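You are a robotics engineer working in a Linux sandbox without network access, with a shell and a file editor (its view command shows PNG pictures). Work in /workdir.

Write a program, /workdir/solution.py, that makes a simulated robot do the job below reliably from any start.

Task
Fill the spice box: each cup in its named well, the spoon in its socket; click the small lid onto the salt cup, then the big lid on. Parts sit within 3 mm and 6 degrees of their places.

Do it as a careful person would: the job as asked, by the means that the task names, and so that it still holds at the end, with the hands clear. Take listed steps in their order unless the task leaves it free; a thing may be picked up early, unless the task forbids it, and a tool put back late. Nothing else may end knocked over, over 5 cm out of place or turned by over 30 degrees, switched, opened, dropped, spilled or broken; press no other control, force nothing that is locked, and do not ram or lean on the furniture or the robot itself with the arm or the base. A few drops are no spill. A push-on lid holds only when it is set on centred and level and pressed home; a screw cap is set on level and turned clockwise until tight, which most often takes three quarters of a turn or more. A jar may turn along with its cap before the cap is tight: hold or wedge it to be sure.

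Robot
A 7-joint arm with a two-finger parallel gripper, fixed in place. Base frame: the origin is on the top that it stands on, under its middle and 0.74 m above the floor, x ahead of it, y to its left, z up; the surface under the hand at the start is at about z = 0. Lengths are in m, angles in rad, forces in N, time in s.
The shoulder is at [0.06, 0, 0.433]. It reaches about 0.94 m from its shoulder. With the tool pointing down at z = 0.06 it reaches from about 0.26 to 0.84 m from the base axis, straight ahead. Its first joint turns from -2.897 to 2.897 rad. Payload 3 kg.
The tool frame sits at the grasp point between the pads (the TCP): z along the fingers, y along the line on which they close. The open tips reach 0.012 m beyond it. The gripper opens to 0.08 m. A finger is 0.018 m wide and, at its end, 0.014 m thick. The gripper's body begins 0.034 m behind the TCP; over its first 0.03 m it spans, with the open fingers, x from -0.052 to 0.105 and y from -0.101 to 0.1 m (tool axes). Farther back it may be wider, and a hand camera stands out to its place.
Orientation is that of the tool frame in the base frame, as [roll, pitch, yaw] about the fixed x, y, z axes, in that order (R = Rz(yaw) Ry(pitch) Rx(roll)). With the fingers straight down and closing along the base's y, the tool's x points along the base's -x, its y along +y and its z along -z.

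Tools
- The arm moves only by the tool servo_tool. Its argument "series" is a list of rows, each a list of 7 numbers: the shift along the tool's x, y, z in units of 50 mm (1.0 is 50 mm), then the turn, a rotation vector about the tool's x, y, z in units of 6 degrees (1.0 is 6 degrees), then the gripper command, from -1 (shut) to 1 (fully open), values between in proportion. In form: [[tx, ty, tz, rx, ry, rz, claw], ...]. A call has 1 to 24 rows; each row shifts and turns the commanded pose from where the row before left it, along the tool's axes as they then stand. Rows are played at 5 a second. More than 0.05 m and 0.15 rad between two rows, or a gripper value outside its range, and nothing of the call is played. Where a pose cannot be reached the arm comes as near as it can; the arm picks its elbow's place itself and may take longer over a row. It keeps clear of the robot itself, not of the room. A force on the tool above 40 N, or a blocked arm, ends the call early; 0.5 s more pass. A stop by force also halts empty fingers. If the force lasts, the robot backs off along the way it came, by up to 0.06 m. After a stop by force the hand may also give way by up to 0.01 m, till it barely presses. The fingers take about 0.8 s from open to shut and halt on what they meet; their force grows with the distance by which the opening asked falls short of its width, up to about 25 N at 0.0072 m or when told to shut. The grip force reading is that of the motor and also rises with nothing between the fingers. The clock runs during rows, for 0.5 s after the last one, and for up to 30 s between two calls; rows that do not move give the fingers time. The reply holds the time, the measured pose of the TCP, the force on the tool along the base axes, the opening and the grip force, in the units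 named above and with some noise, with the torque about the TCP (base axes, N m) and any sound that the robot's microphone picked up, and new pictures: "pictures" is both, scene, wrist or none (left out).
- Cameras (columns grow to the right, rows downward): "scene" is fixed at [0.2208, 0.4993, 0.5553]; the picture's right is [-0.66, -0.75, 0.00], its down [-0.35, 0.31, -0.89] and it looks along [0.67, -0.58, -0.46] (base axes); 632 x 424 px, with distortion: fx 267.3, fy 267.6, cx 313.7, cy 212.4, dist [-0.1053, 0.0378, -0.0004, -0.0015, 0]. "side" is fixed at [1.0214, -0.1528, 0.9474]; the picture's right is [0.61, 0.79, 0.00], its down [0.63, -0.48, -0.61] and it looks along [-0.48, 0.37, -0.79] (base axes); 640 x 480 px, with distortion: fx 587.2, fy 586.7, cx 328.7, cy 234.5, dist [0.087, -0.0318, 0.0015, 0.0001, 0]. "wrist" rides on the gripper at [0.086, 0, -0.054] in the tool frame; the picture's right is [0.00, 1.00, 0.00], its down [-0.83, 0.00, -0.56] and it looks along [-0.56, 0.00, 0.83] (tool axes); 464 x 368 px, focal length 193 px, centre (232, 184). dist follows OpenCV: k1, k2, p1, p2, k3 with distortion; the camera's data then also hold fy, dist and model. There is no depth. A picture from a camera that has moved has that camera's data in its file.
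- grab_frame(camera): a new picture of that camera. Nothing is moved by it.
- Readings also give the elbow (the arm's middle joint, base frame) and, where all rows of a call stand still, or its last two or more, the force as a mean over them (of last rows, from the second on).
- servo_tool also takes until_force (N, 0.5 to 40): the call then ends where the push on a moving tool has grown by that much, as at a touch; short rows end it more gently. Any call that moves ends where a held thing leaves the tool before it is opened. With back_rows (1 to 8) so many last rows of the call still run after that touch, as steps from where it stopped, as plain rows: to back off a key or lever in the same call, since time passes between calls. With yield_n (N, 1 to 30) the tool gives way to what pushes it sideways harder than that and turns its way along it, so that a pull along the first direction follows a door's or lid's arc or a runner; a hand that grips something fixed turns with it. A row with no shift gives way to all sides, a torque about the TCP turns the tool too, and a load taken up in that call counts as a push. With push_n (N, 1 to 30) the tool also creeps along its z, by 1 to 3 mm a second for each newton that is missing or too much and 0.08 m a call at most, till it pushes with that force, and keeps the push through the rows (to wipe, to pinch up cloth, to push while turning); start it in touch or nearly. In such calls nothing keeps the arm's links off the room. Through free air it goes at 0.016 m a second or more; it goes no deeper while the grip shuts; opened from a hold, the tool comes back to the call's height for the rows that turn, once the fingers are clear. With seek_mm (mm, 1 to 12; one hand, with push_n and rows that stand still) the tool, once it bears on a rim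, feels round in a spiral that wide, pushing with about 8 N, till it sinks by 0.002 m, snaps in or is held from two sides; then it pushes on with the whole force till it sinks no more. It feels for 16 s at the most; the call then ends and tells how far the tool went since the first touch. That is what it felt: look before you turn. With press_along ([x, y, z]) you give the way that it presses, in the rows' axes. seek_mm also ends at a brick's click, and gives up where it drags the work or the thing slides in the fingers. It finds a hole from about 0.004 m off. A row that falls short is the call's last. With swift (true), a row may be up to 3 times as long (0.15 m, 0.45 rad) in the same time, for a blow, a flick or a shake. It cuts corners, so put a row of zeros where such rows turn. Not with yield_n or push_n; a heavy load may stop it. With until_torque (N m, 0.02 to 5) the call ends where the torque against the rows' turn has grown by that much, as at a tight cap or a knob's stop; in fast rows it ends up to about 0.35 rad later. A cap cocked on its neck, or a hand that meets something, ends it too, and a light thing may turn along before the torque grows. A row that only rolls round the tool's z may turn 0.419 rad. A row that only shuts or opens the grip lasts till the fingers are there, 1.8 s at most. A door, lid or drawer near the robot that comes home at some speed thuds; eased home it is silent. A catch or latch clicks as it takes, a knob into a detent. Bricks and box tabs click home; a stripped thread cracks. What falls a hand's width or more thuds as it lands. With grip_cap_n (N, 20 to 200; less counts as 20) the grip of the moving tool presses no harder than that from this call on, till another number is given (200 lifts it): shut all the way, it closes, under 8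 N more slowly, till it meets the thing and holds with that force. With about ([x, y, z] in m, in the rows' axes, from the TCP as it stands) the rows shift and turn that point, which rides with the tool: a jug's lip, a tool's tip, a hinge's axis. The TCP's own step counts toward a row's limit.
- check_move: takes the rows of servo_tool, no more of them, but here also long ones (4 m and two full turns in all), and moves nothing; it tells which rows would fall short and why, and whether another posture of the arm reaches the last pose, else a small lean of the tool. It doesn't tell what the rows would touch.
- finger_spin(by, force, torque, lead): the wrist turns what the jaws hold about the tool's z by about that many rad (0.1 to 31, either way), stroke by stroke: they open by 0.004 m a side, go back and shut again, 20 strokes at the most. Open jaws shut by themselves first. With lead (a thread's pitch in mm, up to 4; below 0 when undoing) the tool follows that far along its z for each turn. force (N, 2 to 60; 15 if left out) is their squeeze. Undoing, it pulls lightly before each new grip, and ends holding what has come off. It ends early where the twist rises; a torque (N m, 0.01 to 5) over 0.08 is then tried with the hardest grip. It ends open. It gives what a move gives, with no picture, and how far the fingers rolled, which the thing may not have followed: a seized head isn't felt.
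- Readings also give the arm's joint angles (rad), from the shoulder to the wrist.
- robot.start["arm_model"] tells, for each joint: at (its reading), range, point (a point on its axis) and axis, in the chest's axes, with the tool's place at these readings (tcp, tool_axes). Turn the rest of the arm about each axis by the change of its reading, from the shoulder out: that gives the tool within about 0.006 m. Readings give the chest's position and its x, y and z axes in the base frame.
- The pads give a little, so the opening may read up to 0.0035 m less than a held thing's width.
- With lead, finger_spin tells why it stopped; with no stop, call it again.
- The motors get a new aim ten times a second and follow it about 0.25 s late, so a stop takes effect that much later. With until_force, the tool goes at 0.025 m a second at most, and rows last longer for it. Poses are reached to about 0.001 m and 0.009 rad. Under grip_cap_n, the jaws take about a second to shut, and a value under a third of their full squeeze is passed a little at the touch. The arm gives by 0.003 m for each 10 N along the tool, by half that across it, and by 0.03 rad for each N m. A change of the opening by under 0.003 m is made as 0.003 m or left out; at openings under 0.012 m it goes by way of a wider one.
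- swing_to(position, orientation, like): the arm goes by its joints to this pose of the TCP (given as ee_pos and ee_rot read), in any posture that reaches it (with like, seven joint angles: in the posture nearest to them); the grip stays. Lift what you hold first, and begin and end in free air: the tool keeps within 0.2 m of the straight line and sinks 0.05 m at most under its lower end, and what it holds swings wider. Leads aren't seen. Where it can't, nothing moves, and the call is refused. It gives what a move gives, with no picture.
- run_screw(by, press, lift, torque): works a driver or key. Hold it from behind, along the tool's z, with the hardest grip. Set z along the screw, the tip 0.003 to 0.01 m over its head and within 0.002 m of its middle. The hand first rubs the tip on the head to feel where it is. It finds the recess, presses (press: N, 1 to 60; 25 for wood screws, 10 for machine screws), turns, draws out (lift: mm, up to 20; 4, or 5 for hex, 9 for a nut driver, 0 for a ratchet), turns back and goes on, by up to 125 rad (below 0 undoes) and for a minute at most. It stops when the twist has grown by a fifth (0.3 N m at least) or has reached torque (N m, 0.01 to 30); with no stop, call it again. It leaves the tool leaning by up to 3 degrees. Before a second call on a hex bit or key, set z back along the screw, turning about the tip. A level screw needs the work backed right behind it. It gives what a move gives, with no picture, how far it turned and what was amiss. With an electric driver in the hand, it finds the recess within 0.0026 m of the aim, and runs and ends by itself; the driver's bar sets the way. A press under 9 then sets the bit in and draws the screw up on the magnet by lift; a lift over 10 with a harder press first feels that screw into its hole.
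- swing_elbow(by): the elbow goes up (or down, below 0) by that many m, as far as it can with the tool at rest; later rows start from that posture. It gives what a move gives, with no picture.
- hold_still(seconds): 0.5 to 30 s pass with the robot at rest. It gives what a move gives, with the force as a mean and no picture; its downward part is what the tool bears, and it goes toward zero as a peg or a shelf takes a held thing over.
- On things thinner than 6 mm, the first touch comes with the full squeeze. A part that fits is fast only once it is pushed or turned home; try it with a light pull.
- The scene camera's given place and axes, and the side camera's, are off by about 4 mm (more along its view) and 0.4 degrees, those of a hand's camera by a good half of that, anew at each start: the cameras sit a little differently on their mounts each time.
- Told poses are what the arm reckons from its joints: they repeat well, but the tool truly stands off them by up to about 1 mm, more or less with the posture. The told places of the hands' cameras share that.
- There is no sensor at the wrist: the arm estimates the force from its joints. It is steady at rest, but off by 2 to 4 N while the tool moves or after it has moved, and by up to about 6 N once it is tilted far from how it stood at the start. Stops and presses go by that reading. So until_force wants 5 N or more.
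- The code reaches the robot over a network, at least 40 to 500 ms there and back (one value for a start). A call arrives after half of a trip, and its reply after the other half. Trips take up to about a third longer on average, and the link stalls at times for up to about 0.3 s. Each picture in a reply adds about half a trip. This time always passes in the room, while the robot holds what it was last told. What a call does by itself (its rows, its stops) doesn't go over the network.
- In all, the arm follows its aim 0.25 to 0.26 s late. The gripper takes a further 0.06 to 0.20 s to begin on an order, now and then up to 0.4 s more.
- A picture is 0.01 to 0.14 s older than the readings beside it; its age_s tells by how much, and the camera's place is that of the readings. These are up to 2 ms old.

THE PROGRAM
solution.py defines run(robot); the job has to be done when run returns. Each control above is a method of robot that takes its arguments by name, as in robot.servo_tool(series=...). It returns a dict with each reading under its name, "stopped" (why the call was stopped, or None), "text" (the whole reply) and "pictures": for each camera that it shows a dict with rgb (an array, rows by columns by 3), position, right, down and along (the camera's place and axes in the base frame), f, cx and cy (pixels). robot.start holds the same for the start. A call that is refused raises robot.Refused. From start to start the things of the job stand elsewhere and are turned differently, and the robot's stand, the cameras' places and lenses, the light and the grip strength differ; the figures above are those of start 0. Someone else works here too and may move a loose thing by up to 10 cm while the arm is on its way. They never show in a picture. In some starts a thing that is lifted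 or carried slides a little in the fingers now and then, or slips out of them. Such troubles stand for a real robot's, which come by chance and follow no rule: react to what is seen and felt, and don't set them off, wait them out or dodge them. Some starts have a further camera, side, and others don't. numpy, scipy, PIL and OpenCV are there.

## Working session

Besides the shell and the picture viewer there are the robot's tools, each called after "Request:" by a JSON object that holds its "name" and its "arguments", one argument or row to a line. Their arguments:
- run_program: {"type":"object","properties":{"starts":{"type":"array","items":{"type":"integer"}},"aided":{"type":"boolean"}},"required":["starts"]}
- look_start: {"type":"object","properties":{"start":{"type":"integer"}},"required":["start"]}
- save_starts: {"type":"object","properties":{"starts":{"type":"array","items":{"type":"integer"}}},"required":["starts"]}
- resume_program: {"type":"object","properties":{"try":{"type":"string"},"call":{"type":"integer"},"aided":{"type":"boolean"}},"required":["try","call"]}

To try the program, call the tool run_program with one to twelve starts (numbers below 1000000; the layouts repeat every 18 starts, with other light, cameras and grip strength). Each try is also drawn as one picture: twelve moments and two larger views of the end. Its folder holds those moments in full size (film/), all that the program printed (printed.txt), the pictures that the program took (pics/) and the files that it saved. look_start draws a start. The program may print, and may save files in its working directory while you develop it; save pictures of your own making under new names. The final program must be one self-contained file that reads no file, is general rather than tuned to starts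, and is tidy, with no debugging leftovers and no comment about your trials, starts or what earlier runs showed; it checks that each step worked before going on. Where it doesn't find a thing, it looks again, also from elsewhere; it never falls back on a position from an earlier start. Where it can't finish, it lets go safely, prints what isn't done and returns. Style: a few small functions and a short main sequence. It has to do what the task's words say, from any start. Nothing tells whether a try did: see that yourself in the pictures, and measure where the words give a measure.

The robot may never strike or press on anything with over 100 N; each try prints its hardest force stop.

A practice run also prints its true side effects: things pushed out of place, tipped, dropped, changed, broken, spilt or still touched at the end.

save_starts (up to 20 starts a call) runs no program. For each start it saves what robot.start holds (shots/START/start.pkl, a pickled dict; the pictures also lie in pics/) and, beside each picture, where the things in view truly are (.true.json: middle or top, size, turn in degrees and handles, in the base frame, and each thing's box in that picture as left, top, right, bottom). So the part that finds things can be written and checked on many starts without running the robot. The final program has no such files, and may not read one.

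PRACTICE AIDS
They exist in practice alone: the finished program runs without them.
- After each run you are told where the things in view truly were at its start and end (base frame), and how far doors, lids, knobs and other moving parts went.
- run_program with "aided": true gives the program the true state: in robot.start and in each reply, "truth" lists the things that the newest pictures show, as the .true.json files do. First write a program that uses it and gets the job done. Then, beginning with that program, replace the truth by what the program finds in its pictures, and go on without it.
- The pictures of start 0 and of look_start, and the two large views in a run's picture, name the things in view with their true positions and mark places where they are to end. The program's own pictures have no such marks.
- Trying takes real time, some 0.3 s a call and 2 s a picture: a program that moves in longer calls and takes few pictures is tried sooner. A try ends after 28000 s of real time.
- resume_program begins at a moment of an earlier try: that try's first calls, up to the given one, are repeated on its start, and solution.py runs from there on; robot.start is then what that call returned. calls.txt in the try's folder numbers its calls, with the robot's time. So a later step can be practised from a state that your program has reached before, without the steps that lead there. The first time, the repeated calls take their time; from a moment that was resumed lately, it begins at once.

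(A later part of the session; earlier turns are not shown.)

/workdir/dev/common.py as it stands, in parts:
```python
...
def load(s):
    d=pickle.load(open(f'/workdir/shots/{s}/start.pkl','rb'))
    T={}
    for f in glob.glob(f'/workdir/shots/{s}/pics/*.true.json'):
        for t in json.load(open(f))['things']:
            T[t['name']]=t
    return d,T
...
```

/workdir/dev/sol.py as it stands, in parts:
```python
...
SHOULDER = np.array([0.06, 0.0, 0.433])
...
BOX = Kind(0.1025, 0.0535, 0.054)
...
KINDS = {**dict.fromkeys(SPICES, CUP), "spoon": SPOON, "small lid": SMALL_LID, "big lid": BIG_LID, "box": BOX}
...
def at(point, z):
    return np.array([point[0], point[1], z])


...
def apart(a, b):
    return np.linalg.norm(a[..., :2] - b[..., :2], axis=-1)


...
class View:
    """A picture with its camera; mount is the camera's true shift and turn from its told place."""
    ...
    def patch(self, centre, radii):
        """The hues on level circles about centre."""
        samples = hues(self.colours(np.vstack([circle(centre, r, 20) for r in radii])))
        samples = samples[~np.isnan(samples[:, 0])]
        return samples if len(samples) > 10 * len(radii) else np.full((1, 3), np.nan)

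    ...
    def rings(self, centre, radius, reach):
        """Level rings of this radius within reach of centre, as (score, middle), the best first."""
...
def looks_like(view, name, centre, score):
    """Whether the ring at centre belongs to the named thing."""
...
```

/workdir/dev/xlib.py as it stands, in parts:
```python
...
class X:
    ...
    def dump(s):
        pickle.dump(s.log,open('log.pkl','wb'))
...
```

```bash
cd /workdir/dev; sed -n 760,1100p sol.py; cat wrap.py; cat common.py; cat mk.sh
```

```text
        for tilt in np.array(kind.tilts) * DEG:
            above = (kind.grip_z - kind.z + 0.006 * abs(tilt)) * UPRIGHT
            put_cost, release = best_pose(goal + above, to_headings, [tilt], kind.width, obstacles, 0.04)
            twist = release[3] - bearing(release) + self.misses % 3
            pick_cost, grasp = best_pose(self.where[name] + above, from_headings, [tilt], kind.opening, obstacles, 0.012, twist)
            plans.append((pick_cost + put_cost, grasp, release))
        return min(plans, key=lambda plan: plan[0])

    def goal_of(self, name):
        """Where the part's ring is let go; the spoon slides down the last of its socket by itself."""
        return self.place_of(name) + [0, 0, 0.015 * (name == "spoon")]

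    def can_wait(self, name):
        """Whether the hand still gets to the cup's well once all the others are filled."""
        obstacles, tilts = self.obstacles(name, SPICES), np.arange(-20, 11, 5) * DEG
        return best_pose(self.place_of(name), self.box_yaw + HEADINGS, tilts, CUP.width, obstacles, 0.04)[0] < np.inf

    def urgency(self, name):
        """Fallen cups come first and those that cannot wait, then the easiest and nearest, which clear the way."""
        if name in self.lost or name not in SPICES:
            return np.inf
        effort = min(self.plan(name, self.goal_of(name))[0], 10) + 20 * apart(self.where[name], self.where["box"])
        return 10 * (not self.can_wait(name)) - effort

    def free_spots(self, name):
        """The spots that parts like this were taken from and that nothing else has come near."""
        _, *others = self.obstacles(name)
        spots = [spot for spot, kind in self.vacant if kind is KINDS[name]]
        return [spot for spot in spots if all(apart(spot, centre) - radius > KINDS[name].radius + 0.008 for centre, _, radius, _ in others)]

    def plan_righting(self, name, axis, shift, spot):
        """The cost, grasp pose, release pose, spot and slant left for a grip that far along the axis from the ring.

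        A cup rocks upright from a small slant by itself; an upturned one is laid on its side first.
        """
        kind, obstacles, tilts = KINDS[name], self.obstacles(name), np.array(KINDS[name].tilts) * DEG
        point = self.where[name] + shift * axis + 0.005 * UPRIGHT
        picks, grasps = rate_poses(point, HEADINGS, tilts, kind.opening, obstacles, 0.012, 0.3 + self.misses % 3)
        puts, releases = rate_poses(at(spot, max(kind.z + shift + 0.005, 0.033)), HEADINGS, tilts, kind.width, obstacles, 0.04)
        skews = abs(polar(1.0, grasps[:, 3] + np.pi / 2) @ axis)
        in_hand = grasps[:, 4] + np.arctan2(polar(1.0, grasps[:, 3]) @ axis, axis[2])
        clears_palm = (shift + CUP_LENGTH / 2) * np.cos(in_hand) > -0.002
        picks += np.where((skews < 0.3) & clears_palm, 15 * skews + 100 * max(-shift * axis[2], 0), np.inf)
        slants = np.arccos(np.cos(in_hand[:, None] - releases[:, 4])) / DEG
        costs = picks[:, None] + puts + np.interp(slants, [0, 25, 37, 40, 115, 120], [0, 1.5, 5, 25, 28, 50])
        pick, put = np.unravel_index(costs.argmin(), costs.shape)
        return costs.min() + 5 * abs(apart(spot, SHOULDER) - 0.5), grasps[pick], releases[put], spot, slants[pick, put]

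    def plan_aside(self, name, axis, spots):
        """The grasp pose, release pose and spot that best stand the part up; a missed grip gives way to another."""
        kind, plans = KINDS[name], []
        for shift in (-0.005, -0.02, -0.036) if kind is CUP else (kind.grip_z - kind.z - 0.004,):
            plans += sorted((self.plan_righting(name, axis, shift, spot) for spot in spots), key=lambda plan: plan[0])[:1]
        plans = sorted((plan for plan in plans if plan[0] < np.inf), key=lambda plan: plan[0])
        if not plans:
            raise Stuck(f"the {name} is out of the hand's reach")
        _, grasp, release, spot, slant = plans[self.misses % len(plans)]
        if slant > max(40, np.arccos(axis[2]) / DEG - 30) and apart(spot, grasp) < 0.04:
            raise Stuck(f"there is no room to stand the {name} up")
        return grasp, release, spot

    def route(self, name):
        """The plan to the part's place or, if no one grip suits both ends, to a free spot on the way."""
        cost, grasp, release = self.plan(name, self.goal_of(name))
        if cost < np.inf:
            return grasp, release, None
        spots = [spot for spot in self.free_spots(name) if name in SPICES and apart(spot, self.where[name]) > 0.03]
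        return self.plan_aside(name, UPRIGHT, spots)

    # ------------------------------------------------------------ handling

    def measure_part(self, name):
        """Update the part's place from a close view with the hand turned as it will grasp."""
        kind = KINDS[name]
        if kind is SPOON:
            self.find(name, unwind(self.arm.pose[3], self.where[name]), 0.0)
            ahead = self.arm.pose[3]
            view = self.arm.look_at(at(self.where[name], 0.048) + polar(0.035, ahead), ahead, 0.0, 0.12)
            self.where[name], self.spoon_yaw = spoon_bowl(view, self.where[name])
            return
        try:
            grasp = self.route(name)[0]
        except Stuck:
            self.find(name, bearing(self.where[name]) + 90 * DEG, 0.0)
            grasp = self.route(name)[0]
        view = self.find(name, *grasp[3:])
        self.where[name], _ = fit_part(view, kind, self.where[name], [0.005, 0.005, 0.0001])

    def draw_nearer(self, name):
        """Drag the big lid towards the base with the fingertips until its knob is in easy reach."""
        arm = self.arm
        for _ in range(8):
            self.find(name, bearing(self.where[name]), 0.0)
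            radius, ahead = apart(self.where[name], SHOULDER), bearing(self.where[name])
            if radius < EASY_REACH:
                return
            touch = np.array([*at(SHOULDER, 0.04) + polar(min(radius - 0.045, 0.83), ahead), ahead + 178 * DEG, -35 * DEG])
            arm.claw = -1.0
            arm.travel(touch + 0.035 * UP)
            if arm.probe(touch - 0.012 * UP, 7):
                press = arm.pose + (arm.measured()[0][2] - arm.pose[2] - 0.006) * UP
                arm.move(press, press - level(0.04, ahead), step=0.021)
            arm.rise()
            self.where[name] = self.where[name] - polar(0.03, ahead)

    def pick(self, name, grasp):
        """Take the part and lift it.  Returns the way from the TCP to its ring (ahead, left, up), or None."""
        arm, kind = self.arm, KINDS[name]
        approach = max(0.09 - grasp[2], 0.04) * UP
        if reach_margin((grasp + approach)[None])[0] < 0.01:
            approach[:3] = -rotation(grasp).apply(approach[:3])
        arm.claw = kind.opening / 0.04 - 1
        arm.travel(grasp + approach)
        if not arm.probe(grasp, 6) or arm.pose[2] < grasp[2] + 0.003:
            arm.grip(0.0)
        self.misses = 0 if arm.holds(kind) else self.misses + 1
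        if self.misses:
            arm.grip(kind.opening)
            arm.move(grasp + approach)
            return None
        gap = self.where[name] - arm.measured()[0]
        arm.load, self.rest = kind, off_stand(grasp, kind.radius + 0.02)
        arm.move(grasp + 0.008 * UP, self.rest + 0.008 * UP, self.rest + 0.012 * UP, self.rest + approach, step=0.015)
        return np.array([gap @ polar(1.0, grasp[3]), 0.0, gap[2]])

    def set_down(self, pose):
        """Stand the held part on what lies under pose, and let go."""
        opening = self.arm.load.opening
        self.arm.travel(pose + 0.04 * UP)
        self.arm.probe(pose - 0.016 * UP, 6)
        self.arm.grip(opening)
        self.arm.rise()

    def poke(self, kind, aim):
        """Lower the held part at aim; True if it went home."""
        arm = self.arm
        if not arm.probe(aim + 0.02 * UP, 7):
            lag = at(arm.pose[:3] - arm.measured()[0], 0.0)
            arm.probe(aim + np.append(lag, [0, 0]) - 0.006 * UP * (kind is not SPOON), 6)
        short = arm.measured()[0][2] - aim[2]
        if kind.knob and (short < 0.013 or arm.clicked):
            arm.probe(arm.pose - 0.016 * UP, 24)
        return arm.clicked if kind.knob else short < 0.006

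    def seat(self, name, release, offset, attempt):
        """Carry the held part to its place and feel round for the way in; True once it is let go there."""
        arm, kind = self.arm, KINDS[name]

        def home():
            return np.array([*self.goal_of(name) - Rotation.from_euler("z", release[3]).apply(offset), *release[3:]])

        hover = max(0.035, 0.105 - home()[2]) * UP
        arm.travel(home() + hover)
        if kind is not BIG_LID and not self.refit_box(arm.look()):
            self.measure_box(*release[3:])
            arm.travel(home() + hover)
        arm.clicked = False
        for step in (0, *range(1 + attempt % 3 * 5, 6 + attempt % 3 * 5)):
            if self.poke(kind, home() + level(0.0011 * np.sqrt(step), release[3] + 2.4 * step - 2.1)):
                arm.grip(kind.release)
                arm.rise()
                return True
            arm.move(arm.pose + max(home()[2] + 0.022 - arm.pose[2], 0.005) * UP, step=0.01)
        return False

    def seen_in_place(self, name, heading):
        """Whether a new, slanting view shows the part sitting in its place."""
        kind = KINDS[name]
        view = self.arm.look_at(self.place_of(name), heading, 0.0, 0.2)
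        if kind is not BIG_LID and not self.refit_box(view):
            return False
        place = self.place_of(name)
        if kind is SPOON:
            return has_brass(view, place)
        centre, support = fit_part(view, kind, place, [0.002, 0.002, 0.0003])
        return support > 0.6 and apart(centre, place) < (0.006 if kind is BIG_LID else 0.003)

    def in_place(self, name):
        """Whether the part is seen in its place; glare can hide it from one side."""
        return any(self.seen_in_place(name, heading) for heading in self.arm.pose[3] + np.array([0, 90, 180]) * DEG)

    def bring(self, name, attempt):
        """Take the standing part to its place, or on its way there; True once it is in its place."""
        if name == "big lid":
            self.draw_nearer(name)
            self.measure_box(*self.route(name)[1][3:])
        self.measure_part(name)
        grasp, release, spot = self.route(name)
        self.vacant.append((off_stand(self.where[name], KINDS[name].radius + 0.02), KINDS[name]))
        offset = self.pick(name, grasp)
        if offset is None:
            return False
        if spot is None and self.seat(name, release, offset, attempt):
            if not self.in_place(name):
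                raise Lost(self.place_of(name))
            return True
        self.set_down(self.rest if spot is None else release)
        self.where[name] = self.vacant[-1][0] if spot is None else spot
        return False

    def rescue(self, name):
        """Find a part that has got away and stand it on the tray or table again; True if it fell into its place."""
        kind = KINDS[name]
        if kind is not BIG_LID and apart(self.lost[name], self.where["box"]) < 0.2:
            self.measure_box(self.arm.pose[3], 0.0)
        if kind is SPOON:
            del self.lost[name]
            return self.in_place(name)
        centre, axis = self.locate(name, self.lost[name])
        self.where[name] = self.lost[name] = centre
        upright = axis[2] > 0.995
        if upright and np.linalg.norm(centre - self.place_of(name)) < 0.004 and (kind is CUP or self.arm.clicked):
            return True
        if upright and abs(centre[2] - kind.z) < 0.006 and apart(centre, self.where["box"]) > BOX.radius:
            del self.lost[name]
            return False
        grasp, release, spot = self.plan_aside(name, UPRIGHT if upright else axis, self.free_spots(name))
        if self.pick(name, grasp) is not None:
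            self.set_down(release)
            self.where[name] = self.lost[name] = spot
        return False

    def attempt(self, name, count):
        """One go at a part, which is put back if the arm gets stuck with it; True once it is in its place."""
        try:
            if self.arm.twisted():
                self.arm.straighten()
            return self.rescue(name) if name in self.lost else self.bring(name, count)
        finally:
            if self.arm.load:
                self.set_down(self.rest)

    def deliver(self, *names):
        """Bring these parts to their places, starting over whenever a step does not work.

        A part that gives trouble again and again waits until the others are out of its way.
        """
        tries, self.arm.clicked = dict.fromkeys(names, 0), False
        while tries:
            name = min(tries, key=lambda name: (tries[name] // 5, -self.urgency(name)))
            tries[name] += 1
            try:
                if self.attempt(name, tries[name] - 1):
                    self.placed.append(name)
                    del tries[name]
            except Lost as loss:
                self.lost[name] = loss.args[0]
            except Stuck:
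                if self.arm.load or tries[name] > 15:
                    raise
                tries[name] += -tries[name] % 5
            if tries.get(name, 0) >= 20:
                raise Stuck(f"the {name} does not go into its place")

    def stand_clear(self):
        """Lower what is still held onto whatever lies under it, and lift the hand away."""
        arm = self.arm
        with suppress(Lost):
            if arm.load:
                arm.probe(arm.pose + (0.02 - arm.pose[2]) * UP, 6)
                arm.grip(arm.load.opening)
        arm.move(within_reach(arm.pose + max(0.2 - arm.pose[2], 0) * UP))


def run(robot):
    job = Job(robot)
    try:
        job.survey()
        job.deliver(*SPICES)
        for name in ("spoon", "small lid", "big lid"):
            job.deliver(name)
    except (Stuck, robot.Refused) as trouble:
        left = [name for name in KINDS if name != "box" and name not in job.placed]
        print(f"Stopped: {trouble}. Not in place: {', '.join(left)}.")
    job.stand_clear()


# ================= development wrapper =================
import pickle as _pk, traceback as _tb
np.set_printoptions(precision=4, suppress=True, linewidth=220)
_f = open("dbg.txt", "w")
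_LOG, _TR, _S = [], {}, {"tag": "", "job": None, "t": 0, "sup": 0}
_DROP = {}  #DROP
_N = {**{n: n + " cup" for n in SPICES}, "spoon": "spice spoon", "box": "spice box", "small lid": "small lid", "big lid": "big lid"}
def _P(*a): print("%6.1f" % _S["t"], *a, file=_f, flush=True)
class _Proxy:
    def __init__(s, r):
        s.r = r; s.start = r.start; s.Refused = r.Refused; s.n = 0; s.note(r.start, "start", {})
    def note(s, rep, what, kw):
        _S["t"] = rep.get("t", _S["t"])
        for t in rep.get("truth", []):
            old = _TR.get(t["name"])
            if old and t["name"] in _N.values() and max(t["foot_top_z"][0], old["foot_top_z"][0]) < 0.0045 and np.linalg.norm(np.subtract(old["centre"], t["centre"])) > 0.004: _P("  MOVED", t["name"], old["centre"], t["centre"])
            _TR[t["name"]] = t
        j = _S["job"]
        e = {k: v for k, v in rep.items() if k not in ("text", "truth", "arm_model")}
        e.update(what=what, tag=_S["tag"], n=s.n, opts={k: v for k, v in kw.items() if k != "series"})
        if j: e["pose"] = j.arm.pose.copy()
        if rep.get("pictures"):
            e["truth"] = dict(_TR)
            if j: e.update(where=dict(j.where), yaw=j.box_yaw, angles=dict(j.angles), placed=list(j.placed), mount=j.arm.mount.copy(), pose=j.arm.pose.copy(), held=j.arm.load and _S.get('part'))
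        _LOG.append(e)
        if rep.get("stopped") and "row's line" not in rep["stopped"]: _P("  STOP", rep["stopped"][:90], rep["ee_pos"])
        if rep.get("heard"): _P("  heard", rep["heard"])
        return rep
    def __getattr__(s, name):
        def call(**kw):
            s.n += 1
            if name == "servo_tool" and _S.get("force") and _S["tag"].startswith("seat") and len(kw["series"]) > 3:
                _S["force"] = False; rows = kw["series"]; k = int(_RNG.integers(len(rows) // 4 + 1, min(len(rows), 21)))
                claw = min(rows[0][6] + (_S["job"].arm.load.width + 0.016) / 0.04, 1.0)
                kw["series"] = rows[:k] + [r[:6] + [claw] for r in (rows[k:k + 1] + [[0.0] * 7] * 6)[:min(4, 24 - k)]]
                _P("  FORCED drop at row", k, "of", len(rows))
            return s.note(getattr(s.r, name)(**kw), name, kw)
        return call
def _err(name, p):
    t = _TR.get(_N[name])
    return "" if t is None else "err %s" % ((np.array(p[:2]) - t["centre"][:2]) * 1000).round(1)
def _hook(cls, name, after=None, tag=False):
    old = getattr(cls, name)
    def new(self, *a, **k):
        prev = _S["tag"]
        if isinstance(self, Job): _S["job"] = self
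        if tag: _S["tag"] = (prev + "/" if prev else "") + name + " " + (a[0] if a and isinstance(a[0], str) else "")
        try: out = old(self, *a, **k)
        finally: _S["tag"] = prev
        if after: after(self, a, out)
        return out
    setattr(cls, name, new)
_d = lambda p: "%s h%+.0f t%+.0f r%.3f" % (p[:3].round(4), np.degrees(p[3] - bearing(p)), np.degrees(p[4]), apart(p, SHOULDER))
_hook(Job, "survey", lambda s, a, o: _P("SURVEY", {n: round(np.degrees(v + s.box_yaw)) for n, v in s.angles.items()}), True)
_hook(Job, "calibrate", lambda s, a, o: _P("mount", (s.arm.mount[:3] * 1000).round(2), np.degrees(s.arm.mount[3:]).round(2), _err("box", s.where["box"])))
_hook(Job, "search", lambda s, a, o: _P("  SEARCH", a[0], s.where[a[0]]), True)
_hook(Job, "measure_box", lambda s, a, o: _P("  fullbox"), True)
_hook(Job, "refit_box", lambda s, a, o: _P("  box", "ok" if o else "FAILED", s.where["box"][:2], "%.2f" % np.degrees(s.box_yaw), _err("box", s.where["box"]), "sup %.2f" % _S["sup"]))
_hook(Job, "measure_part", lambda s, a, o: _P("PART", a[0], s.where[a[0]], _err(a[0], s.where[a[0]]), "yaw %.0f" % np.degrees(s.spoon_yaw) if a[0] == "spoon" else "sup %.2f" % _S["sup"]), True)
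_hook(Job, "pick", lambda s, a, o: _P("  pick", "ok" if o is not None else "FAILED", _d(a[1]), "off", o if o is None else (o * 1000).round(1), "q", np.round(s.arm.reply["joint angles"], 1)), True)
_hook(Job, "seat", lambda s, a, o: _P("  seat", "ok" if o else "FAILED", _d(a[1])), True)
_hook(Job, "poke", lambda s, a, o: _P("    poke", "ok" if o else "miss", ((s.arm.measured()[0] - a[1][:3]) * 1000).round(1)))
_hook(Job, "draw_nearer", lambda s, a, o: _P("  drawn r %.3f" % apart(s.where[a[0]], SHOULDER)), True)
_hook(Job, "seen_in_place", lambda s, a, o: _P("  in_place", "ok" if o else "FAILED", "sup %.2f" % _S["sup"], _TR.get(_N[a[0]], {}).get("centre"), _TR.get(_N[a[0]], {}).get("tilt")), True)
_hook(Job, "set_down", lambda s, a, o: _P("  SETDOWN", _d(a[0])), True)
_hook(Arm, "straighten", lambda s, a, o: _P("  STRAIGHT", np.round(s.reply["joint angles"], 1)))
_hook(Job, "plan_aside", lambda s, a, o: _P("  ASIDE", _d(o[0]), "->", _d(o[1])))
_si = Stuck.__init__
def _stuck(self, *a): _si(self, *a); _P("  STUCK", *a)
Stuck.__init__ = _stuck
_hook(Job, "rescue", lambda s, a, o: _P("  RESCUED", a[0], o), True)
_hook(Arm, "take_measured", lambda s, a, o: _P("  resync", _d(s.pose), np.round(s.reply["joint angles"], 1)) if _S["job"] else None)
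_fit, _stray, _bring = fit, locate_stray, Job.bring
def fit(*a, **k):
    out = _fit(*a, **k); _S["sup"] = out[1]; return out
def _stray_line(tag, name, c, ax):
    t = _TR.get(_N[name], {"centre": [0, 0, 0]}); off = {CUP: -0.0215, SMALL_LID: 0.001, BIG_LID: 0.004}[KINDS[name]]
    _P("  " + tag, name, c, "err", ((c + off * ax - t["centre"]) * 1000).round(0), "lean %.0f true %s" % (np.degrees(np.arccos(min(ax[2], 1))), t.get("tilt")))
def locate_stray(views, name, *a):
    out = _stray(views, name, *a); _stray_line("stray %.2f" % out[0], name, out[1], out[2]); return out
_hook(Job, "locate", lambda s, a, o: _stray_line("STRAY", a[0], *o), True)
def bring(self, name, attempt):
    _S["part"] = name; _S["force"] = attempt == 0 and _RNG.random() < _DROP.get(name, _DROP.get("cup", 0) if name in SPICES else 0)
    return _bring(self, name, attempt)
Job.bring = bring
_run = run
def run(robot):
    global _RNG
    _RNG = np.random.default_rng(int(robot.start["pictures"]["wrist"]["rgb"].sum()))
    try: _run(_Proxy(robot))
    except Exception:
        _P(_tb.format_exc()); print(_tb.format_exc()[-400:])
    finally: _pk.dump(_LOG, open("log.pkl", "wb"))
import pickle,json,os,glob
import numpy as np, cv2
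def load(s):
    d=pickle.load(open(f'/workdir/shots/{s}/start.pkl','rb'))
    T={}
    for f in glob.glob(f'/workdir/shots/{s}/pics/*.true.json'):
        for t in json.load(open(f))['things']:
            T[t['name']]=t
    return d,T
def mont(ims,cols,pad=2):
    h=max(i.shape[0] for i in ims); w=max(i.shape[1] for i in ims)
    rows=(len(ims)+cols-1)//cols
    M=np.zeros((rows*(h+pad),cols*(w+pad),3),np.uint8)
    for k,i in enumerate(ims):
        if i.ndim==2: i=np.dstack([i]*3)
        r,c=divmod(k,cols); M[r*(h+pad):r*(h+pad)+i.shape[0],c*(w+pad):c*(w+pad)+i.shape[1]]=i
    return M
def save(name,im):
    cv2.imwrite('/workdir/viz/'+name+'.png',im[...,::-1] if im.ndim==3 else im)
def rlog(run): return pickle.load(open(glob.glob(f'/workdir/runs/{run:03d}_*/log.pkl')[0],'rb'))
def up(im,k): return cv2.resize(im,None,fx=k,fy=k,interpolation=cv2.INTER_CUBIC)
def proj(c,P):
    P=np.asarray(P,float); d=P-c['position']
    z=d@c['along']; x=d@c['right']/z; y=d@c['down']/z
    if c.get('dist') is not None:
        k1,k2,p1,p2,k3=c['dist']; r2=x*x+y*y; g=1+r2*(k1+r2*(k2+r2*k3))
        x,y=x*g+2*p1*x*y+p2*(r2+2*x*x), y*g+p1*(r2+2*y*y)+2*p2*x*y
    return np.stack([c['f']*x+c['cx'],c.get('fy',c['f'])*y+c['cy']],-1)
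def ray(c,u,v):
    p=np.array([[[u,v]]],float)
    K=np.array([[c['f'],0,c['cx']],[0,c.get('fy',c['f']),c['cy']],[0,0,1]])
    x,y=cv2.undistortPoints(p,K,np.array(c.get('dist',np.zeros(5)),float))[0,0]
    d=x*c['right']+y*c['down']+c['along']; return d/np.linalg.norm(d)
def onz(c,u,v,z):
    d=ray(c,u,v); return c['position']+d*(z-c['position'][2])/d[2]
def tri(obs):
    A=np.zeros((3,3));b=np.zeros(3)
    for c,u,v in obs:
        d=ray(c,u,v);M=np.eye(3)-np.outer(d,d);A+=M;b+=M@c['position']
    return np.linalg.solve(A,b)
def top(c,cen,z,half,res):
    g=np.arange(-half,half,res); X,Y=np.meshgrid(cen[0]+g,cen[1]-g)
    uv=proj(c,np.dstack([X,Y,np.full_like(X,z)])).astype(np.float32)
    return cv2.remap(c['rgb'],uv[...,0],uv[...,1],cv2.INTER_CUBIC)
def circ(cen,r,z,n=90):
    a=np.linspace(0,2*np.pi,n,endpoint=False); return np.stack([cen[0]+r*np.cos(a),cen[1]+r*np.sin(a),np.full(n,z)],-1)
def samp(im,uv):
    from scipy.ndimage import map_coordinates as mc
    if im.ndim==2: return mc(im.astype(float),[uv[...,1],uv[...,0]],order=1,mode='nearest')
    return np.stack([samp(im[...,k],uv) for k in range(im.shape[2])],-1)
np.set_printoptions(precision=4,suppress=True,linewidth=200)
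def slog(run,start): return pickle.load(open(f'/workdir/runs/{run:03d}_start{start}/log.pkl','rb'))
#!/bin/sh
cat /workdir/dev/sol.py /workdir/dev/wrap.py | sed "s/^_DROP = {}  #DROP/_DROP = dict($1)/" > /workdir/solution.py
python3 -m py_compile /workdir/solution.py
```

```bash
cd /workdir/dev; cat > t20.py <<'E'
import sys,os
os.environ['OMP_NUM_THREADS']='1'
from common import *
import sol
from sol import *
starts=sorted(int(os.path.basename(p)) for p in glob.glob('/workdir/shots/*') if os.path.basename(p).isdigit())
rows=[]
for s in starts:
    d,T=load(s)
    for cam,p in d['pictures'].items():
        if cam=='wrist': continue
        v=View(p)
        for name,tn in (('box','spice box'),('big lid','big lid')):
            kind=KINDS[name]
            tc=np.array(T[tn]['centre']) if tn in T else None
            for k,(score,c) in enumerate(v.rings(at(SHOULDER,kind.z),kind.radius,0.9)):
                if not 0.12<apart(c,SHOULDER)<0.95: continue
                ok=looks_like(v,name,c,score)
                err=apart(c,tc) if tc is not None else 9
                face=np.median(v.patch(c,kind.radius*np.array([0.55,0.7,0.85])),0)
                rows.append((s,cam,name,k,score,err,ok,*face,*c[:2]))
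pickle.dump(rows,open('t20.pkl','wb'))
for name in ('box','big lid'):
    print(name)
    tr=[r for r in rows if r[2]==name and r[5]<0.02]
    fa=[r for r in rows if r[2]==name and r[5]>=0.02 and r[6]]
    for cam in ('scene','side'):
        t=[r for r in tr if r[1]==cam and r[6]]
        print(cam,'true accepted',len(t),'rejected',len([r for r in tr if r[1]==cam and not r[6]]),'scores',np.percentile([r[4] for r in t],[0,5,25,50,100]).round(2),'red',np.percentile([r[7] for r in t],[0,5,50,95,100]).round(2),'yel',np.percentile([r[8] for r in t],[0,5,50,95,100]).round(2))
    for r in fa: print('  false',r[0],r[1],r[3],np.round(r[4:6],2),np.round(r[7:],2))
E
python3 t20.py | head -120
```

```text
box
scene true accepted 94 rejected 1 scores [0.36 0.46 0.56 0.62 0.78] red [-0.07  0.01  0.07  0.12  0.15] yel [0.   0.06 0.12 0.18 0.21]
side true accepted 98 rejected 0 scores [0.38 0.51 0.54 0.57 0.7 ] red [-0.01  0.01  0.06  0.12  0.15] yel [0.02 0.06 0.12 0.18 0.21]
  false 0 scene 3 [0.45 0.04] [0.18 0.27 4.53 0.53 0.31]
  false 0 side 3 [0.42 0.24] [-0.02 -0.13  4.62  0.46  0.05]
  false 1 scene 2 [0.4  0.23] [-0.08 -0.11  4.64  0.31  0.27]
  false 1 scene 4 [0.37 0.36] [-0.11 -0.07  4.62  0.31  0.14]
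  false 1 scene 5 [0.36 0.32] [-0.06 -0.09  4.61  0.31  0.18]
  false 1 side 2 [0.43 0.24] [ 0.03 -0.01  4.39  0.33  0.26]
  false 2 scene 2 [0.53 0.04] [0.15 0.16 4.57 0.53 0.34]
  false 2 side 2 [0.52 0.04] [0.12 0.22 4.34 0.56 0.27]
  false 2 side 3 [0.45 0.23] [-0.03 -0.04  4.29  0.44  0.09]
  false 3 scene 2 [0.48 0.04] [0.11 0.13 4.46 0.35 0.08]
  false 3 side 2 [0.48 0.04] [0.17 0.19 4.48 0.39 0.03]
  false 4 scene 2 [0.53 0.03] [0.13 0.11 4.72 0.23 0.32]
  false 4 side 2 [0.48 0.05] [0.17 0.23 4.71 0.29 0.27]
  false 5 scene 2 [0.59 0.02] [0.08 0.11 4.46 0.23 0.51]
  false 5 scene 5 [0.38 0.51] [0.14 0.14 4.18 0.76 0.42]
  false 5 side 4 [0.45 0.03] [0.16 0.15 4.52 0.26 0.47]
  false 6 side 3 [0.42 1.04] [ 0.17  0.17  4.57 -0.41 -0.13]
  false 6 side 4 [0.42 0.38] [ 0.01  0.26  3.29  0.76 -0.04]
  false 6 side 5 [0.41 1.05] [ 0.22  0.24  4.47 -0.42 -0.11]
  false 6 side 6 [0.41 0.04] [0.19 0.21 4.43 0.56 0.24]
  false 6 side 9 [0.36 0.93] [ 0.26  0.3   3.71  0.31 -0.62]
  false 6 side 10 [0.36 0.64] [ 0.2   0.34  4.21  0.38 -0.33]
  false 7 side 5 [0.41 0.03] [ 0.11  0.14  4.55  0.47 -0.27]
  false 8 scene 2 [0.5  0.03] [0.12 0.2  4.42 0.55 0.17]
  false 8 side 2 [0.52 0.46] [-0.05 -0.07  4.28  0.26 -0.2 ]
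  false 8 side 3 [0.43 0.06] [0.18 0.21 4.28 0.53 0.09]
  false 8 side 4 [0.39 0.28] [ 0.09  0.12  4.25  0.38 -0.07]
  false 9 scene 2 [0.48 0.05] [0.11 0.12 4.4  0.51 0.28]
  false 9 side 3 [0.47 0.02] [0.09 0.1  4.44 0.55 0.22]
  false 9 side 6 [0.35 0.3 ] [-0.04 -0.15  4.47  0.4  -0.02]
  false 10 scene 6 [0.38 0.26] [ 0.07  0.01  4.25  0.4  -0.07]
  false 10 side 8 [0.39 0.5 ] [0.02 0.03 5.26 0.08 0.31]
  false 12 scene 3 [0.38 0.25] [-0.01 -0.09  4.48  0.57  0.32]
  false 12 side 2 [0.51 0.04] [0.18 0.21 4.64 0.34 0.32]
  false 12 side 5 [0.39 0.29] [-0.   -0.08  4.54  0.59  0.35]
  false 13 scene 2 [0.48 0.03] [0.12 0.15 4.52 0.32 0.34]
  false 13 scene 5 [0.39 0.21] [-0.06 -0.12  4.5   0.55  0.34]
  false 13 scene 6 [0.36 0.26] [-0.02 -0.08  4.52  0.59  0.34]
  false 13 side 2 [0.48 0.02] [0.09 0.15 4.61 0.33 0.33]
  false 13 side 3 [0.46 0.04] [0.2  0.27 4.61 0.33 0.35]
  false 13 side 4 [0.45 0.23] [ 0.01 -0.06  4.61  0.56  0.34]
  false 14 scene 3 [0.42 0.04] [ 0.02  0.08  4.5   0.56 -0.29]
  false 14 side 2 [0.45 0.04] [ 0.13  0.13  4.68  0.58 -0.29]
  false 14 side 4 [0.41 0.21] [-0.01 -0.1   4.47  0.35 -0.29]
  false 14 side 5 [0.35 0.24] [ 0.01 -0.09  4.53  0.32 -0.3 ]
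  false 15 side 3 [0.47 0.04] [0.19 0.23 4.64 0.29 0.47]
  false 15 side 4 [0.4  0.43] [-0.06 -0.11  4.55  0.34  0.07]
  false 16 scene 2 [0.52 0.04] [0.09 0.15 4.66 0.51 0.25]
  false 16 scene 3 [0.51 0.24] [-0.15 -0.15  4.33  0.38  0.05]
  false 16 side 2 [0.49 0.03] [0.17 0.22 4.68 0.57 0.2 ]
  false 16 side 3 [0.47 0.05] [0.25 0.33 4.67 0.57 0.18]
  false 16 side 8 [0.38 0.26] [ 0.07 -0.02  4.59  0.42 -0.  ]
  false 17 side 2 [0.44 0.05] [ 0.19  0.22  4.49  0.22 -0.54]
  false 17 side 3 [0.41 0.07] [ 0.24  0.31  4.48  0.21 -0.56]
  false 17 side 4 [0.35 0.26] [ 0.05 -0.06  4.28  0.03 -0.4 ]
  false 18 scene 4 [0.39 0.28] [0.04 0.03 4.25 0.42 0.04]
  false 18 scene 6 [0.38 0.04] [0.14 0.15 4.32 0.53 0.24]
  false 18 side 2 [0.47 0.04] [0.06 0.17 4.41 0.57 0.24]
  false 18 side 4 [0.37 0.27] [-0.01 -0.02  4.37  0.45  0.03]
  false 19 side 3 [0.44 0.22] [ 0.09 -0.03  4.29  0.35  0.29]
  false 19 side 4 [0.43 0.05] [0.26 0.23 4.28 0.32 0.53]
  false 20 side 2 [0.44 0.26] [-0.02 -0.06  4.51  0.41  0.07]
  false 21 scene 3 [0.44 0.05] [ 0.25  0.25  4.7   0.36 -0.01]
  false 21 scene 4 [0.4  0.29] [-0.   -0.08  4.66  0.57 -0.14]
  false 21 side 6 [0.4  0.04] [0.11 0.17 4.63 0.38 0.02]
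  false 22 scene 2 [0.6  0.03] [0.11 0.11 4.7  0.26 0.32]
  false 22 scene 5 [0.41 0.25] [-0.01 -0.08  4.67  0.33  0.05]
  false 22 scene 6 [0.39 0.34] [-0.01 -0.1   4.72  0.33 -0.04]
  false 22 scene 8 [0.36 0.37] [-0.04 -0.09  4.63  0.32 -0.07]
  false 22 side 2 [0.48 0.03] [0.2  0.29 4.44 0.28 0.29]
  false 22 side 3 [0.44 0.27] [-0.02 -0.08  4.44  0.35  0.05]
  false 23 scene 4 [0.41 0.24] [-0.05 -0.13  4.44  0.31  0.27]
  false 23 scene 9 [0.36 0.34] [-0.01 -0.13  4.46  0.31  0.17]
  false 23 scene 10 [0.36 0.37] [-0.07 -0.12  4.5   0.31  0.14]
  false 23 side 4 [0.47 0.28] [ 0.02 -0.06  4.37  0.32  0.23]
  false 23 side 5 [0.41 0.03] [0.17 0.16 4.38 0.26 0.47]
  false 24 scene 5 [0.36 0.05] [0.14 0.16 4.4  0.55 0.23]
  false 24 side 4 [0.42 0.24] [-0.02 -0.09  4.66  0.42  0.09]
  false 25 scene 3 [0.37 0.27] [ 0.02 -0.03  4.19  0.24 -0.32]
  false 25 side 2 [0.47 0.04] [ 0.11  0.19  4.44  0.52 -0.29]
  false 25 side 3 [0.39 0.26] [-0.05 -0.15  4.14  0.27 -0.36]
  false 25 side 5 [0.35 0.29] [-0.03 -0.1   4.24  0.23 -0.34]
  false 26 scene 4 [0.36 0.27] [ 0.02  0.02  4.14  0.39 -0.07]
  false 26 side 3 [0.46 0.23] [-0.01 -0.08  4.45  0.44 -0.06]
  false 26 side 4 [0.45 0.05] [0.2  0.28 4.54 0.6  0.11]
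  false 27 scene 2 [0.46 0.25] [-0.06 -0.15  4.27  0.38  0.05]
  false 27 side 2 [0.61 0.03] [0.04 0.06 4.42 0.57 0.26]
  false 27 side 6 [0.38 0.27] [-0.04 -0.09  4.37  0.4   0.02]
  false 27 side 7 [0.36 0.36] [-0.06 -0.11  4.42  0.33 -0.05]
  false 27 side 8 [0.36 0.39] [-0.09 -0.06  4.36  0.3  -0.07]
  false 28 scene 3 [0.43 0.26] [ 0.05  0.02  4.25  0.39 -0.06]
  false 28 side 2 [0.53 0.03] [0.1  0.16 4.6  0.57 0.11]
  false 28 side 3 [0.37 0.25] [-0.02 -0.08  4.38  0.42 -0.07]
  false 29 scene 2 [0.51 0.03] [0.14 0.12 4.48 0.5  0.34]
  false 29 side 2 [0.46 0.05] [0.17 0.21 4.58 0.57 0.29]
  false 30 scene 2 [0.43 0.04] [0.14 0.17 4.81 0.3  0.32]
  false 30 scene 4 [0.39 0.25] [0.04 0.03 4.71 0.56 0.34]
  false 30 side 3 [0.48 0.29] [-0.02 -0.07  4.56  0.6   0.31]
  false 30 side 5 [0.43 0.05] [0.22 0.24 4.54 0.37 0.26]
  false 31 scene 2 [0.52 0.04] [0.13 0.12 4.61 0.31 0.33]
  false 31 scene 4 [0.38 0.21] [ 0.01 -0.13  4.44  0.55  0.33]
  false 31 side 2 [0.52 0.03] [0.24 0.27 4.6  0.33 0.34]
  false 31 side 3 [0.46 0.23] [ 0.08 -0.04  4.55  0.56  0.34]
  false 31 side 6 [0.35 0.4 ] [-0.03 -0.08  4.52  0.73  0.36]
  false 32 side 2 [0.53 0.04] [ 0.15  0.14  4.58  0.59 -0.28]
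  false 33 scene 4 [0.41 0.24] [-0.06 -0.14  4.49  0.32  0.26]
  false 33 side 2 [0.52 0.02] [0.04 0.11 4.6  0.28 0.5 ]
  false 34 scene 3 [0.47 0.04] [0.1  0.13 4.47 0.51 0.25]
  false 34 side 2 [0.47 0.05] [0.22 0.25 4.55 0.55 0.17]
  false 35 scene 2 [0.41 0.24] [-0.06 -0.09  4.38  0.07 -0.38]
  false 35 scene 5 [0.37 0.33] [-0.07 -0.06  4.44 -0.   -0.32]
  false 35 scene 6 [0.35 0.27] [-0.04 -0.04  4.45  0.04 -0.36]
  false 35 side 2 [0.57 0.04] [ 0.16  0.17  4.52  0.29 -0.52]
  false 35 side 3 [0.45 0.23] [-0.06 -0.11  4.24  0.09 -0.36]
  false 116 scene 3 [0.47 0.44] [-0.05 -0.06  4.29  0.27 -0.19]
  false 116 scene 4 [0.38 0.27] [ 0.06  0.1   4.29  0.39 -0.07]
  false 116 scene 5 [0.37 0.05] [0.19 0.21 4.44 0.53 0.1 ]Traceback (most recent call last):
  File "/workdir/dev/t20.py", line 30, in <module>
    for r in fa: print('  false',r[0],r[1],r[3],np.round(r[4:6],2),np.round(r[7:],2))
                 ~~~~~^^^^^^^^^^^^^^^^^^^^^^^^^^^^^^^^^^^^^^^^^^^^^^^^^^^^^^^^^^^^^^^
BrokenPipeError: [Errno 32] Broken pipe
```

```bash
cd /workdir/dev; cat > t21.py <<'E'
import sys,os
os.environ['OMP_NUM_THREADS']='1'
from common import *
import sol
from sol import *
rows=pickle.load(open('t20.pkl','rb'))
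import itertools
# first accepted per (start,cam,name)
for name in ('box','big lid'):
    bad=[]
    for key,g in itertools.groupby([r for r in rows if r[2]==name],key=lambda r:r[:2]):
        g=[r for r in g if r[6]]
        if not g: bad.append((key,'none'))
        elif g[0][5]>0.02: bad.append((key,np.round([g[0][4],g[0][5],*g[0][7:]],2)))
    print(name,len(bad))
    for b in bad: print('  ',b)
print([r for r in rows if r[0]==116 and r[2]=='box' and r[1]=='scene'][:4])
# blue share
out=[]
for s,cam,name,k,score,err,ok,*f in rows:
    if name!='box' or not (ok or err<0.02): continue
    d,T=load(s); v=View(d['pictures'][cam]); c=np.array([f[3],f[4],BOX.z])
    sm=v.patch(c,(0.035,0.05,0.065,0.08))
    q=sm[:,0]+sm[:,1]
    out.append((s,cam,err,score,np.percentile(q,[10,20,30]),np.percentile(q,93),sm[:,2].std()))
tr=[o for o in out if o[2]<0.02]; fa=[o for o in out if o[2]>0.12]
print('true',np.percentile([o[4] for o in tr],[0,2,50,100],axis=0))
print('true 93',np.percentile([o[5] for o in tr],[0,2,50,100],axis=0),np.percentile([o[6] for o in tr],[0,2,50,100],axis=0))
print('false',np.percentile([o[4] for o in fa],[0,50,75,90,95,100],axis=0))
for o in fa:
    if o[4][1]>-0.15: print(o)
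E
python3 t21.py | head -90
```

```text
box 7
   ((10, 'side'), array([0.39, 0.5 , 0.02, 0.03, 5.26, 0.08, 0.31]))
   ((201, 'scene'), array([0.46, 0.02, 0.03, 0.07, 4.6 , 0.35, 0.06]))
   ((218, 'scene'), array([ 0.41,  0.27, -0.01,  0.01,  4.35,  0.39,  0.08]))
   ((225, 'scene'), array([0.59, 0.02, 0.08, 0.18, 4.41, 0.53, 0.22]))
   ((226, 'scene'), array([0.48, 0.02, 0.12, 0.14, 4.65, 0.56, 0.16]))
   ((244, 'scene'), array([ 0.41,  1.04,  0.06,  0.11,  5.11, -0.41, -0.25]))
   ((253, 'side'), array([0.54, 0.04, 0.17, 0.18, 4.42, 0.31, 0.53]))
big lid 20
   ((6, 'scene'), array([0.67, 0.02, 0.1 , 0.15, 4.71, 0.79, 0.47]))
   ((6, 'side'), array([0.74, 0.02, 0.09, 0.16, 4.8 , 0.78, 0.47]))
   ((8, 'side'), 'none')
   ((10, 'scene'), 'none')
   ((10, 'side'), 'none')
   ((11, 'scene'), array([0.73, 0.02, 0.02, 0.07, 4.99, 0.74, 0.5 ]))
   ((21, 'scene'), 'none')
   ((28, 'scene'), 'none')
   ((201, 'scene'), 'none')
   ((216, 'side'), array([0.75, 0.02, 0.03, 0.12, 4.71, 0.8 , 0.43]))
   ((218, 'scene'), array([0.7 , 0.02, 0.  , 0.1 , 4.9 , 0.75, 0.49]))
   ((219, 'scene'), array([0.54, 0.27, 0.09, 0.15, 4.69, 0.35, 0.07]))
   ((220, 'side'), 'none')
   ((224, 'scene'), array([0.68, 0.02, 0.08, 0.14, 5.  , 0.73, 0.35]))
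   ((224, 'side'), array([0.63, 0.02, 0.03, 0.1 , 4.98, 0.73, 0.35]))
   ((226, 'scene'), array([0.65, 0.03, 0.09, 0.13, 4.96, 0.8 , 0.34]))
   ((246, 'scene'), 'none')
   ((253, 'scene'), array([0.7 , 0.02, 0.03, 0.1 , 4.77, 0.27, 0.81]))
   ((254, 'scene'), 'none')
   ((255, 'scene'), 'none')
[(116, 'scene', 'box', 0, np.float64(0.7461059537011595), np.float64(0.20428791868098398), np.False_, np.float64(0.07583236694335938), np.float64(0.16762852668762207), np.float64(4.788602272669474), np.float64(0.7022727272727274), np.float64(0.29045454545454547)), (116, 'scene', 'box', 1, np.float64(0.4773673505168005), np.float64(0.8413010634361774), np.False_, np.float64(0.21793770790100098), np.float64(0.8012259006500244), np.float64(4.917529106140137), np.float64(-0.06272727272727274), np.float64(-0.4213636363636364)), (116, 'scene', 'box', 2, np.float64(0.47149414819233715), np.float64(0.010165977938103895), np.True_, np.float64(0.0996086597442627), np.float64(0.16050314903259277), np.float64(4.539371967315674), np.float64(0.555), np.float64(0.14727272727272728)), (116, 'scene', 'box', 3, np.float64(0.4678274684909224), np.float64(0.4419603680672609), np.True_, np.float64(-0.05071306228637695), np.float64(-0.05794262886047363), np.float64(4.294442812601725), np.float64(0.2727272727272727), np.float64(-0.1922727272727273))]
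true [[-0.1576 -0.1184 -0.0921]
 [-0.0322 -0.0222 -0.0024]
 [ 0.094   0.1167  0.1334]
 [ 0.2503  0.2748  0.3173]]
true 93 [0.36   0.5126 1.0499 1.6317] [0.2891 0.318  0.4115 0.5585]
false [[-0.6736 -0.6542 -0.6111]
 [-0.4517 -0.4225 -0.3823]
 [-0.3833 -0.3586 -0.3189]
 [-0.2629 -0.2468 -0.1564]
 [ 0.1499  0.2241  0.2295]
 [ 0.5007  0.556   0.5882]]
(5, 'scene', np.float64(0.5124170644444662), np.float64(0.37601258354765094), array([0.2162, 0.2251, 0.2287]), np.float64(1.1934343957901001), np.float64(0.5414866885012649))
(6, 'side', np.float64(1.0382399800616173), np.float64(0.41839678361142996), array([0.1893, 0.2144, 0.488 ]), np.float64(0.9735957121849063), np.float64(0.426249667914161))
(6, 'side', np.float64(1.0455322816948869), np.float64(0.4138932417722912), array([0.1939, 0.2322, 0.5882]), np.float64(0.9509170627593995), np.float64(0.45269443068954557))
(6, 'side', np.float64(0.9297502241671378), np.float64(0.36036413751600654), array([0.3003, 0.3231, 0.3901]), np.float64(0.9679873943328857), np.float64(0.5208478944880117))
(6, 'side', np.float64(0.6351220225051831), np.float64(0.3552757828573766), array([-0.0171,  0.2967,  0.3805]), np.float64(0.7647562789916992), np.float64(0.48123658722084267))
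(10, 'side', np.float64(0.502078078284857), np.float64(0.39324432830772255), array([0.0273, 0.0306, 0.034 ]), np.float64(0.5313865900039673), np.float64(0.29698808731963255))
(200, 'scene', np.float64(0.6192411378266623), np.float64(0.36474969117307826), array([0.1518, 0.1911, 0.208 ]), np.float64(0.8009470725059509), np.float64(0.4968767451482217))
(206, 'side', np.float64(1.1010054195526457), np.float64(0.3572881495114946), array([0.1092, 0.3054, 0.3559]), np.float64(0.7812249422073364), np.float64(0.35090165575096494))
(214, 'scene', np.float64(1.1005066489110917), np.float64(0.4097498322641561), array([0.1882, 0.2794, 0.3133]), np.float64(0.8410634994506836), np.float64(0.407987537727573))
(217, 'side', np.float64(0.4813821440342811), np.float64(0.40311019180671376), array([0.1068, 0.1147, 0.1257]), np.float64(0.480588641166687), np.float64(0.2537480938352449))
(221, 'scene', np.float64(0.7548714301343362), np.float64(0.3560077616707297), array([0.0523, 0.0627, 0.0817]), np.float64(0.9628712224960327), np.float64(0.7593415781875924))
(231, 'scene', np.float64(1.2165435184289155), np.float64(0.3587251454701076), array([0.0373, 0.0559, 0.0822]), np.float64(1.9291510200500488), np.float64(0.4514830257252519))
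(236, 'side', np.float64(1.0130058373209312), np.float64(0.380268625936689), array([0.2585, 0.2937, 0.3204]), np.float64(0.964271106719971), np.float64(0.4668635197475379))
(244, 'scene', np.float64(1.0417847249903123), np.float64(0.4133592108120636), array([0.1326, 0.1336, 0.1719]), np.float64(0.861737322807312), np.float64(0.48958296858279543))
(248, 'side', np.float64(0.9531930159311045), np.float64(0.39873974110447713), array([0.2117, 0.2254, 0.2296]), np.float64(0.8171873712539672), np.float64(0.3794750415604448))
(248, 'side', np.float64(1.0101398847569873), np.float64(0.3715771644812297), array([0.2294, 0.2455, 0.3468]), np.float64(0.8838406658172608), np.float64(0.41566596022846414))
(255, 'scene', np.float64(0.605784417371872), np.float64(0.3542916513951306), array([0.0808, 0.0864, 0.095 ]), np.float64(0.6671290731430054), np.float64(0.32725361762763616))
(258, 'scene', np.float64(0.5413093477091961), np.float64(0.3507133517530054), array([0.5007, 0.556 , 0.5688]), np.float64(0.6165586376190185), np.float64(0.35507063467240885))
```

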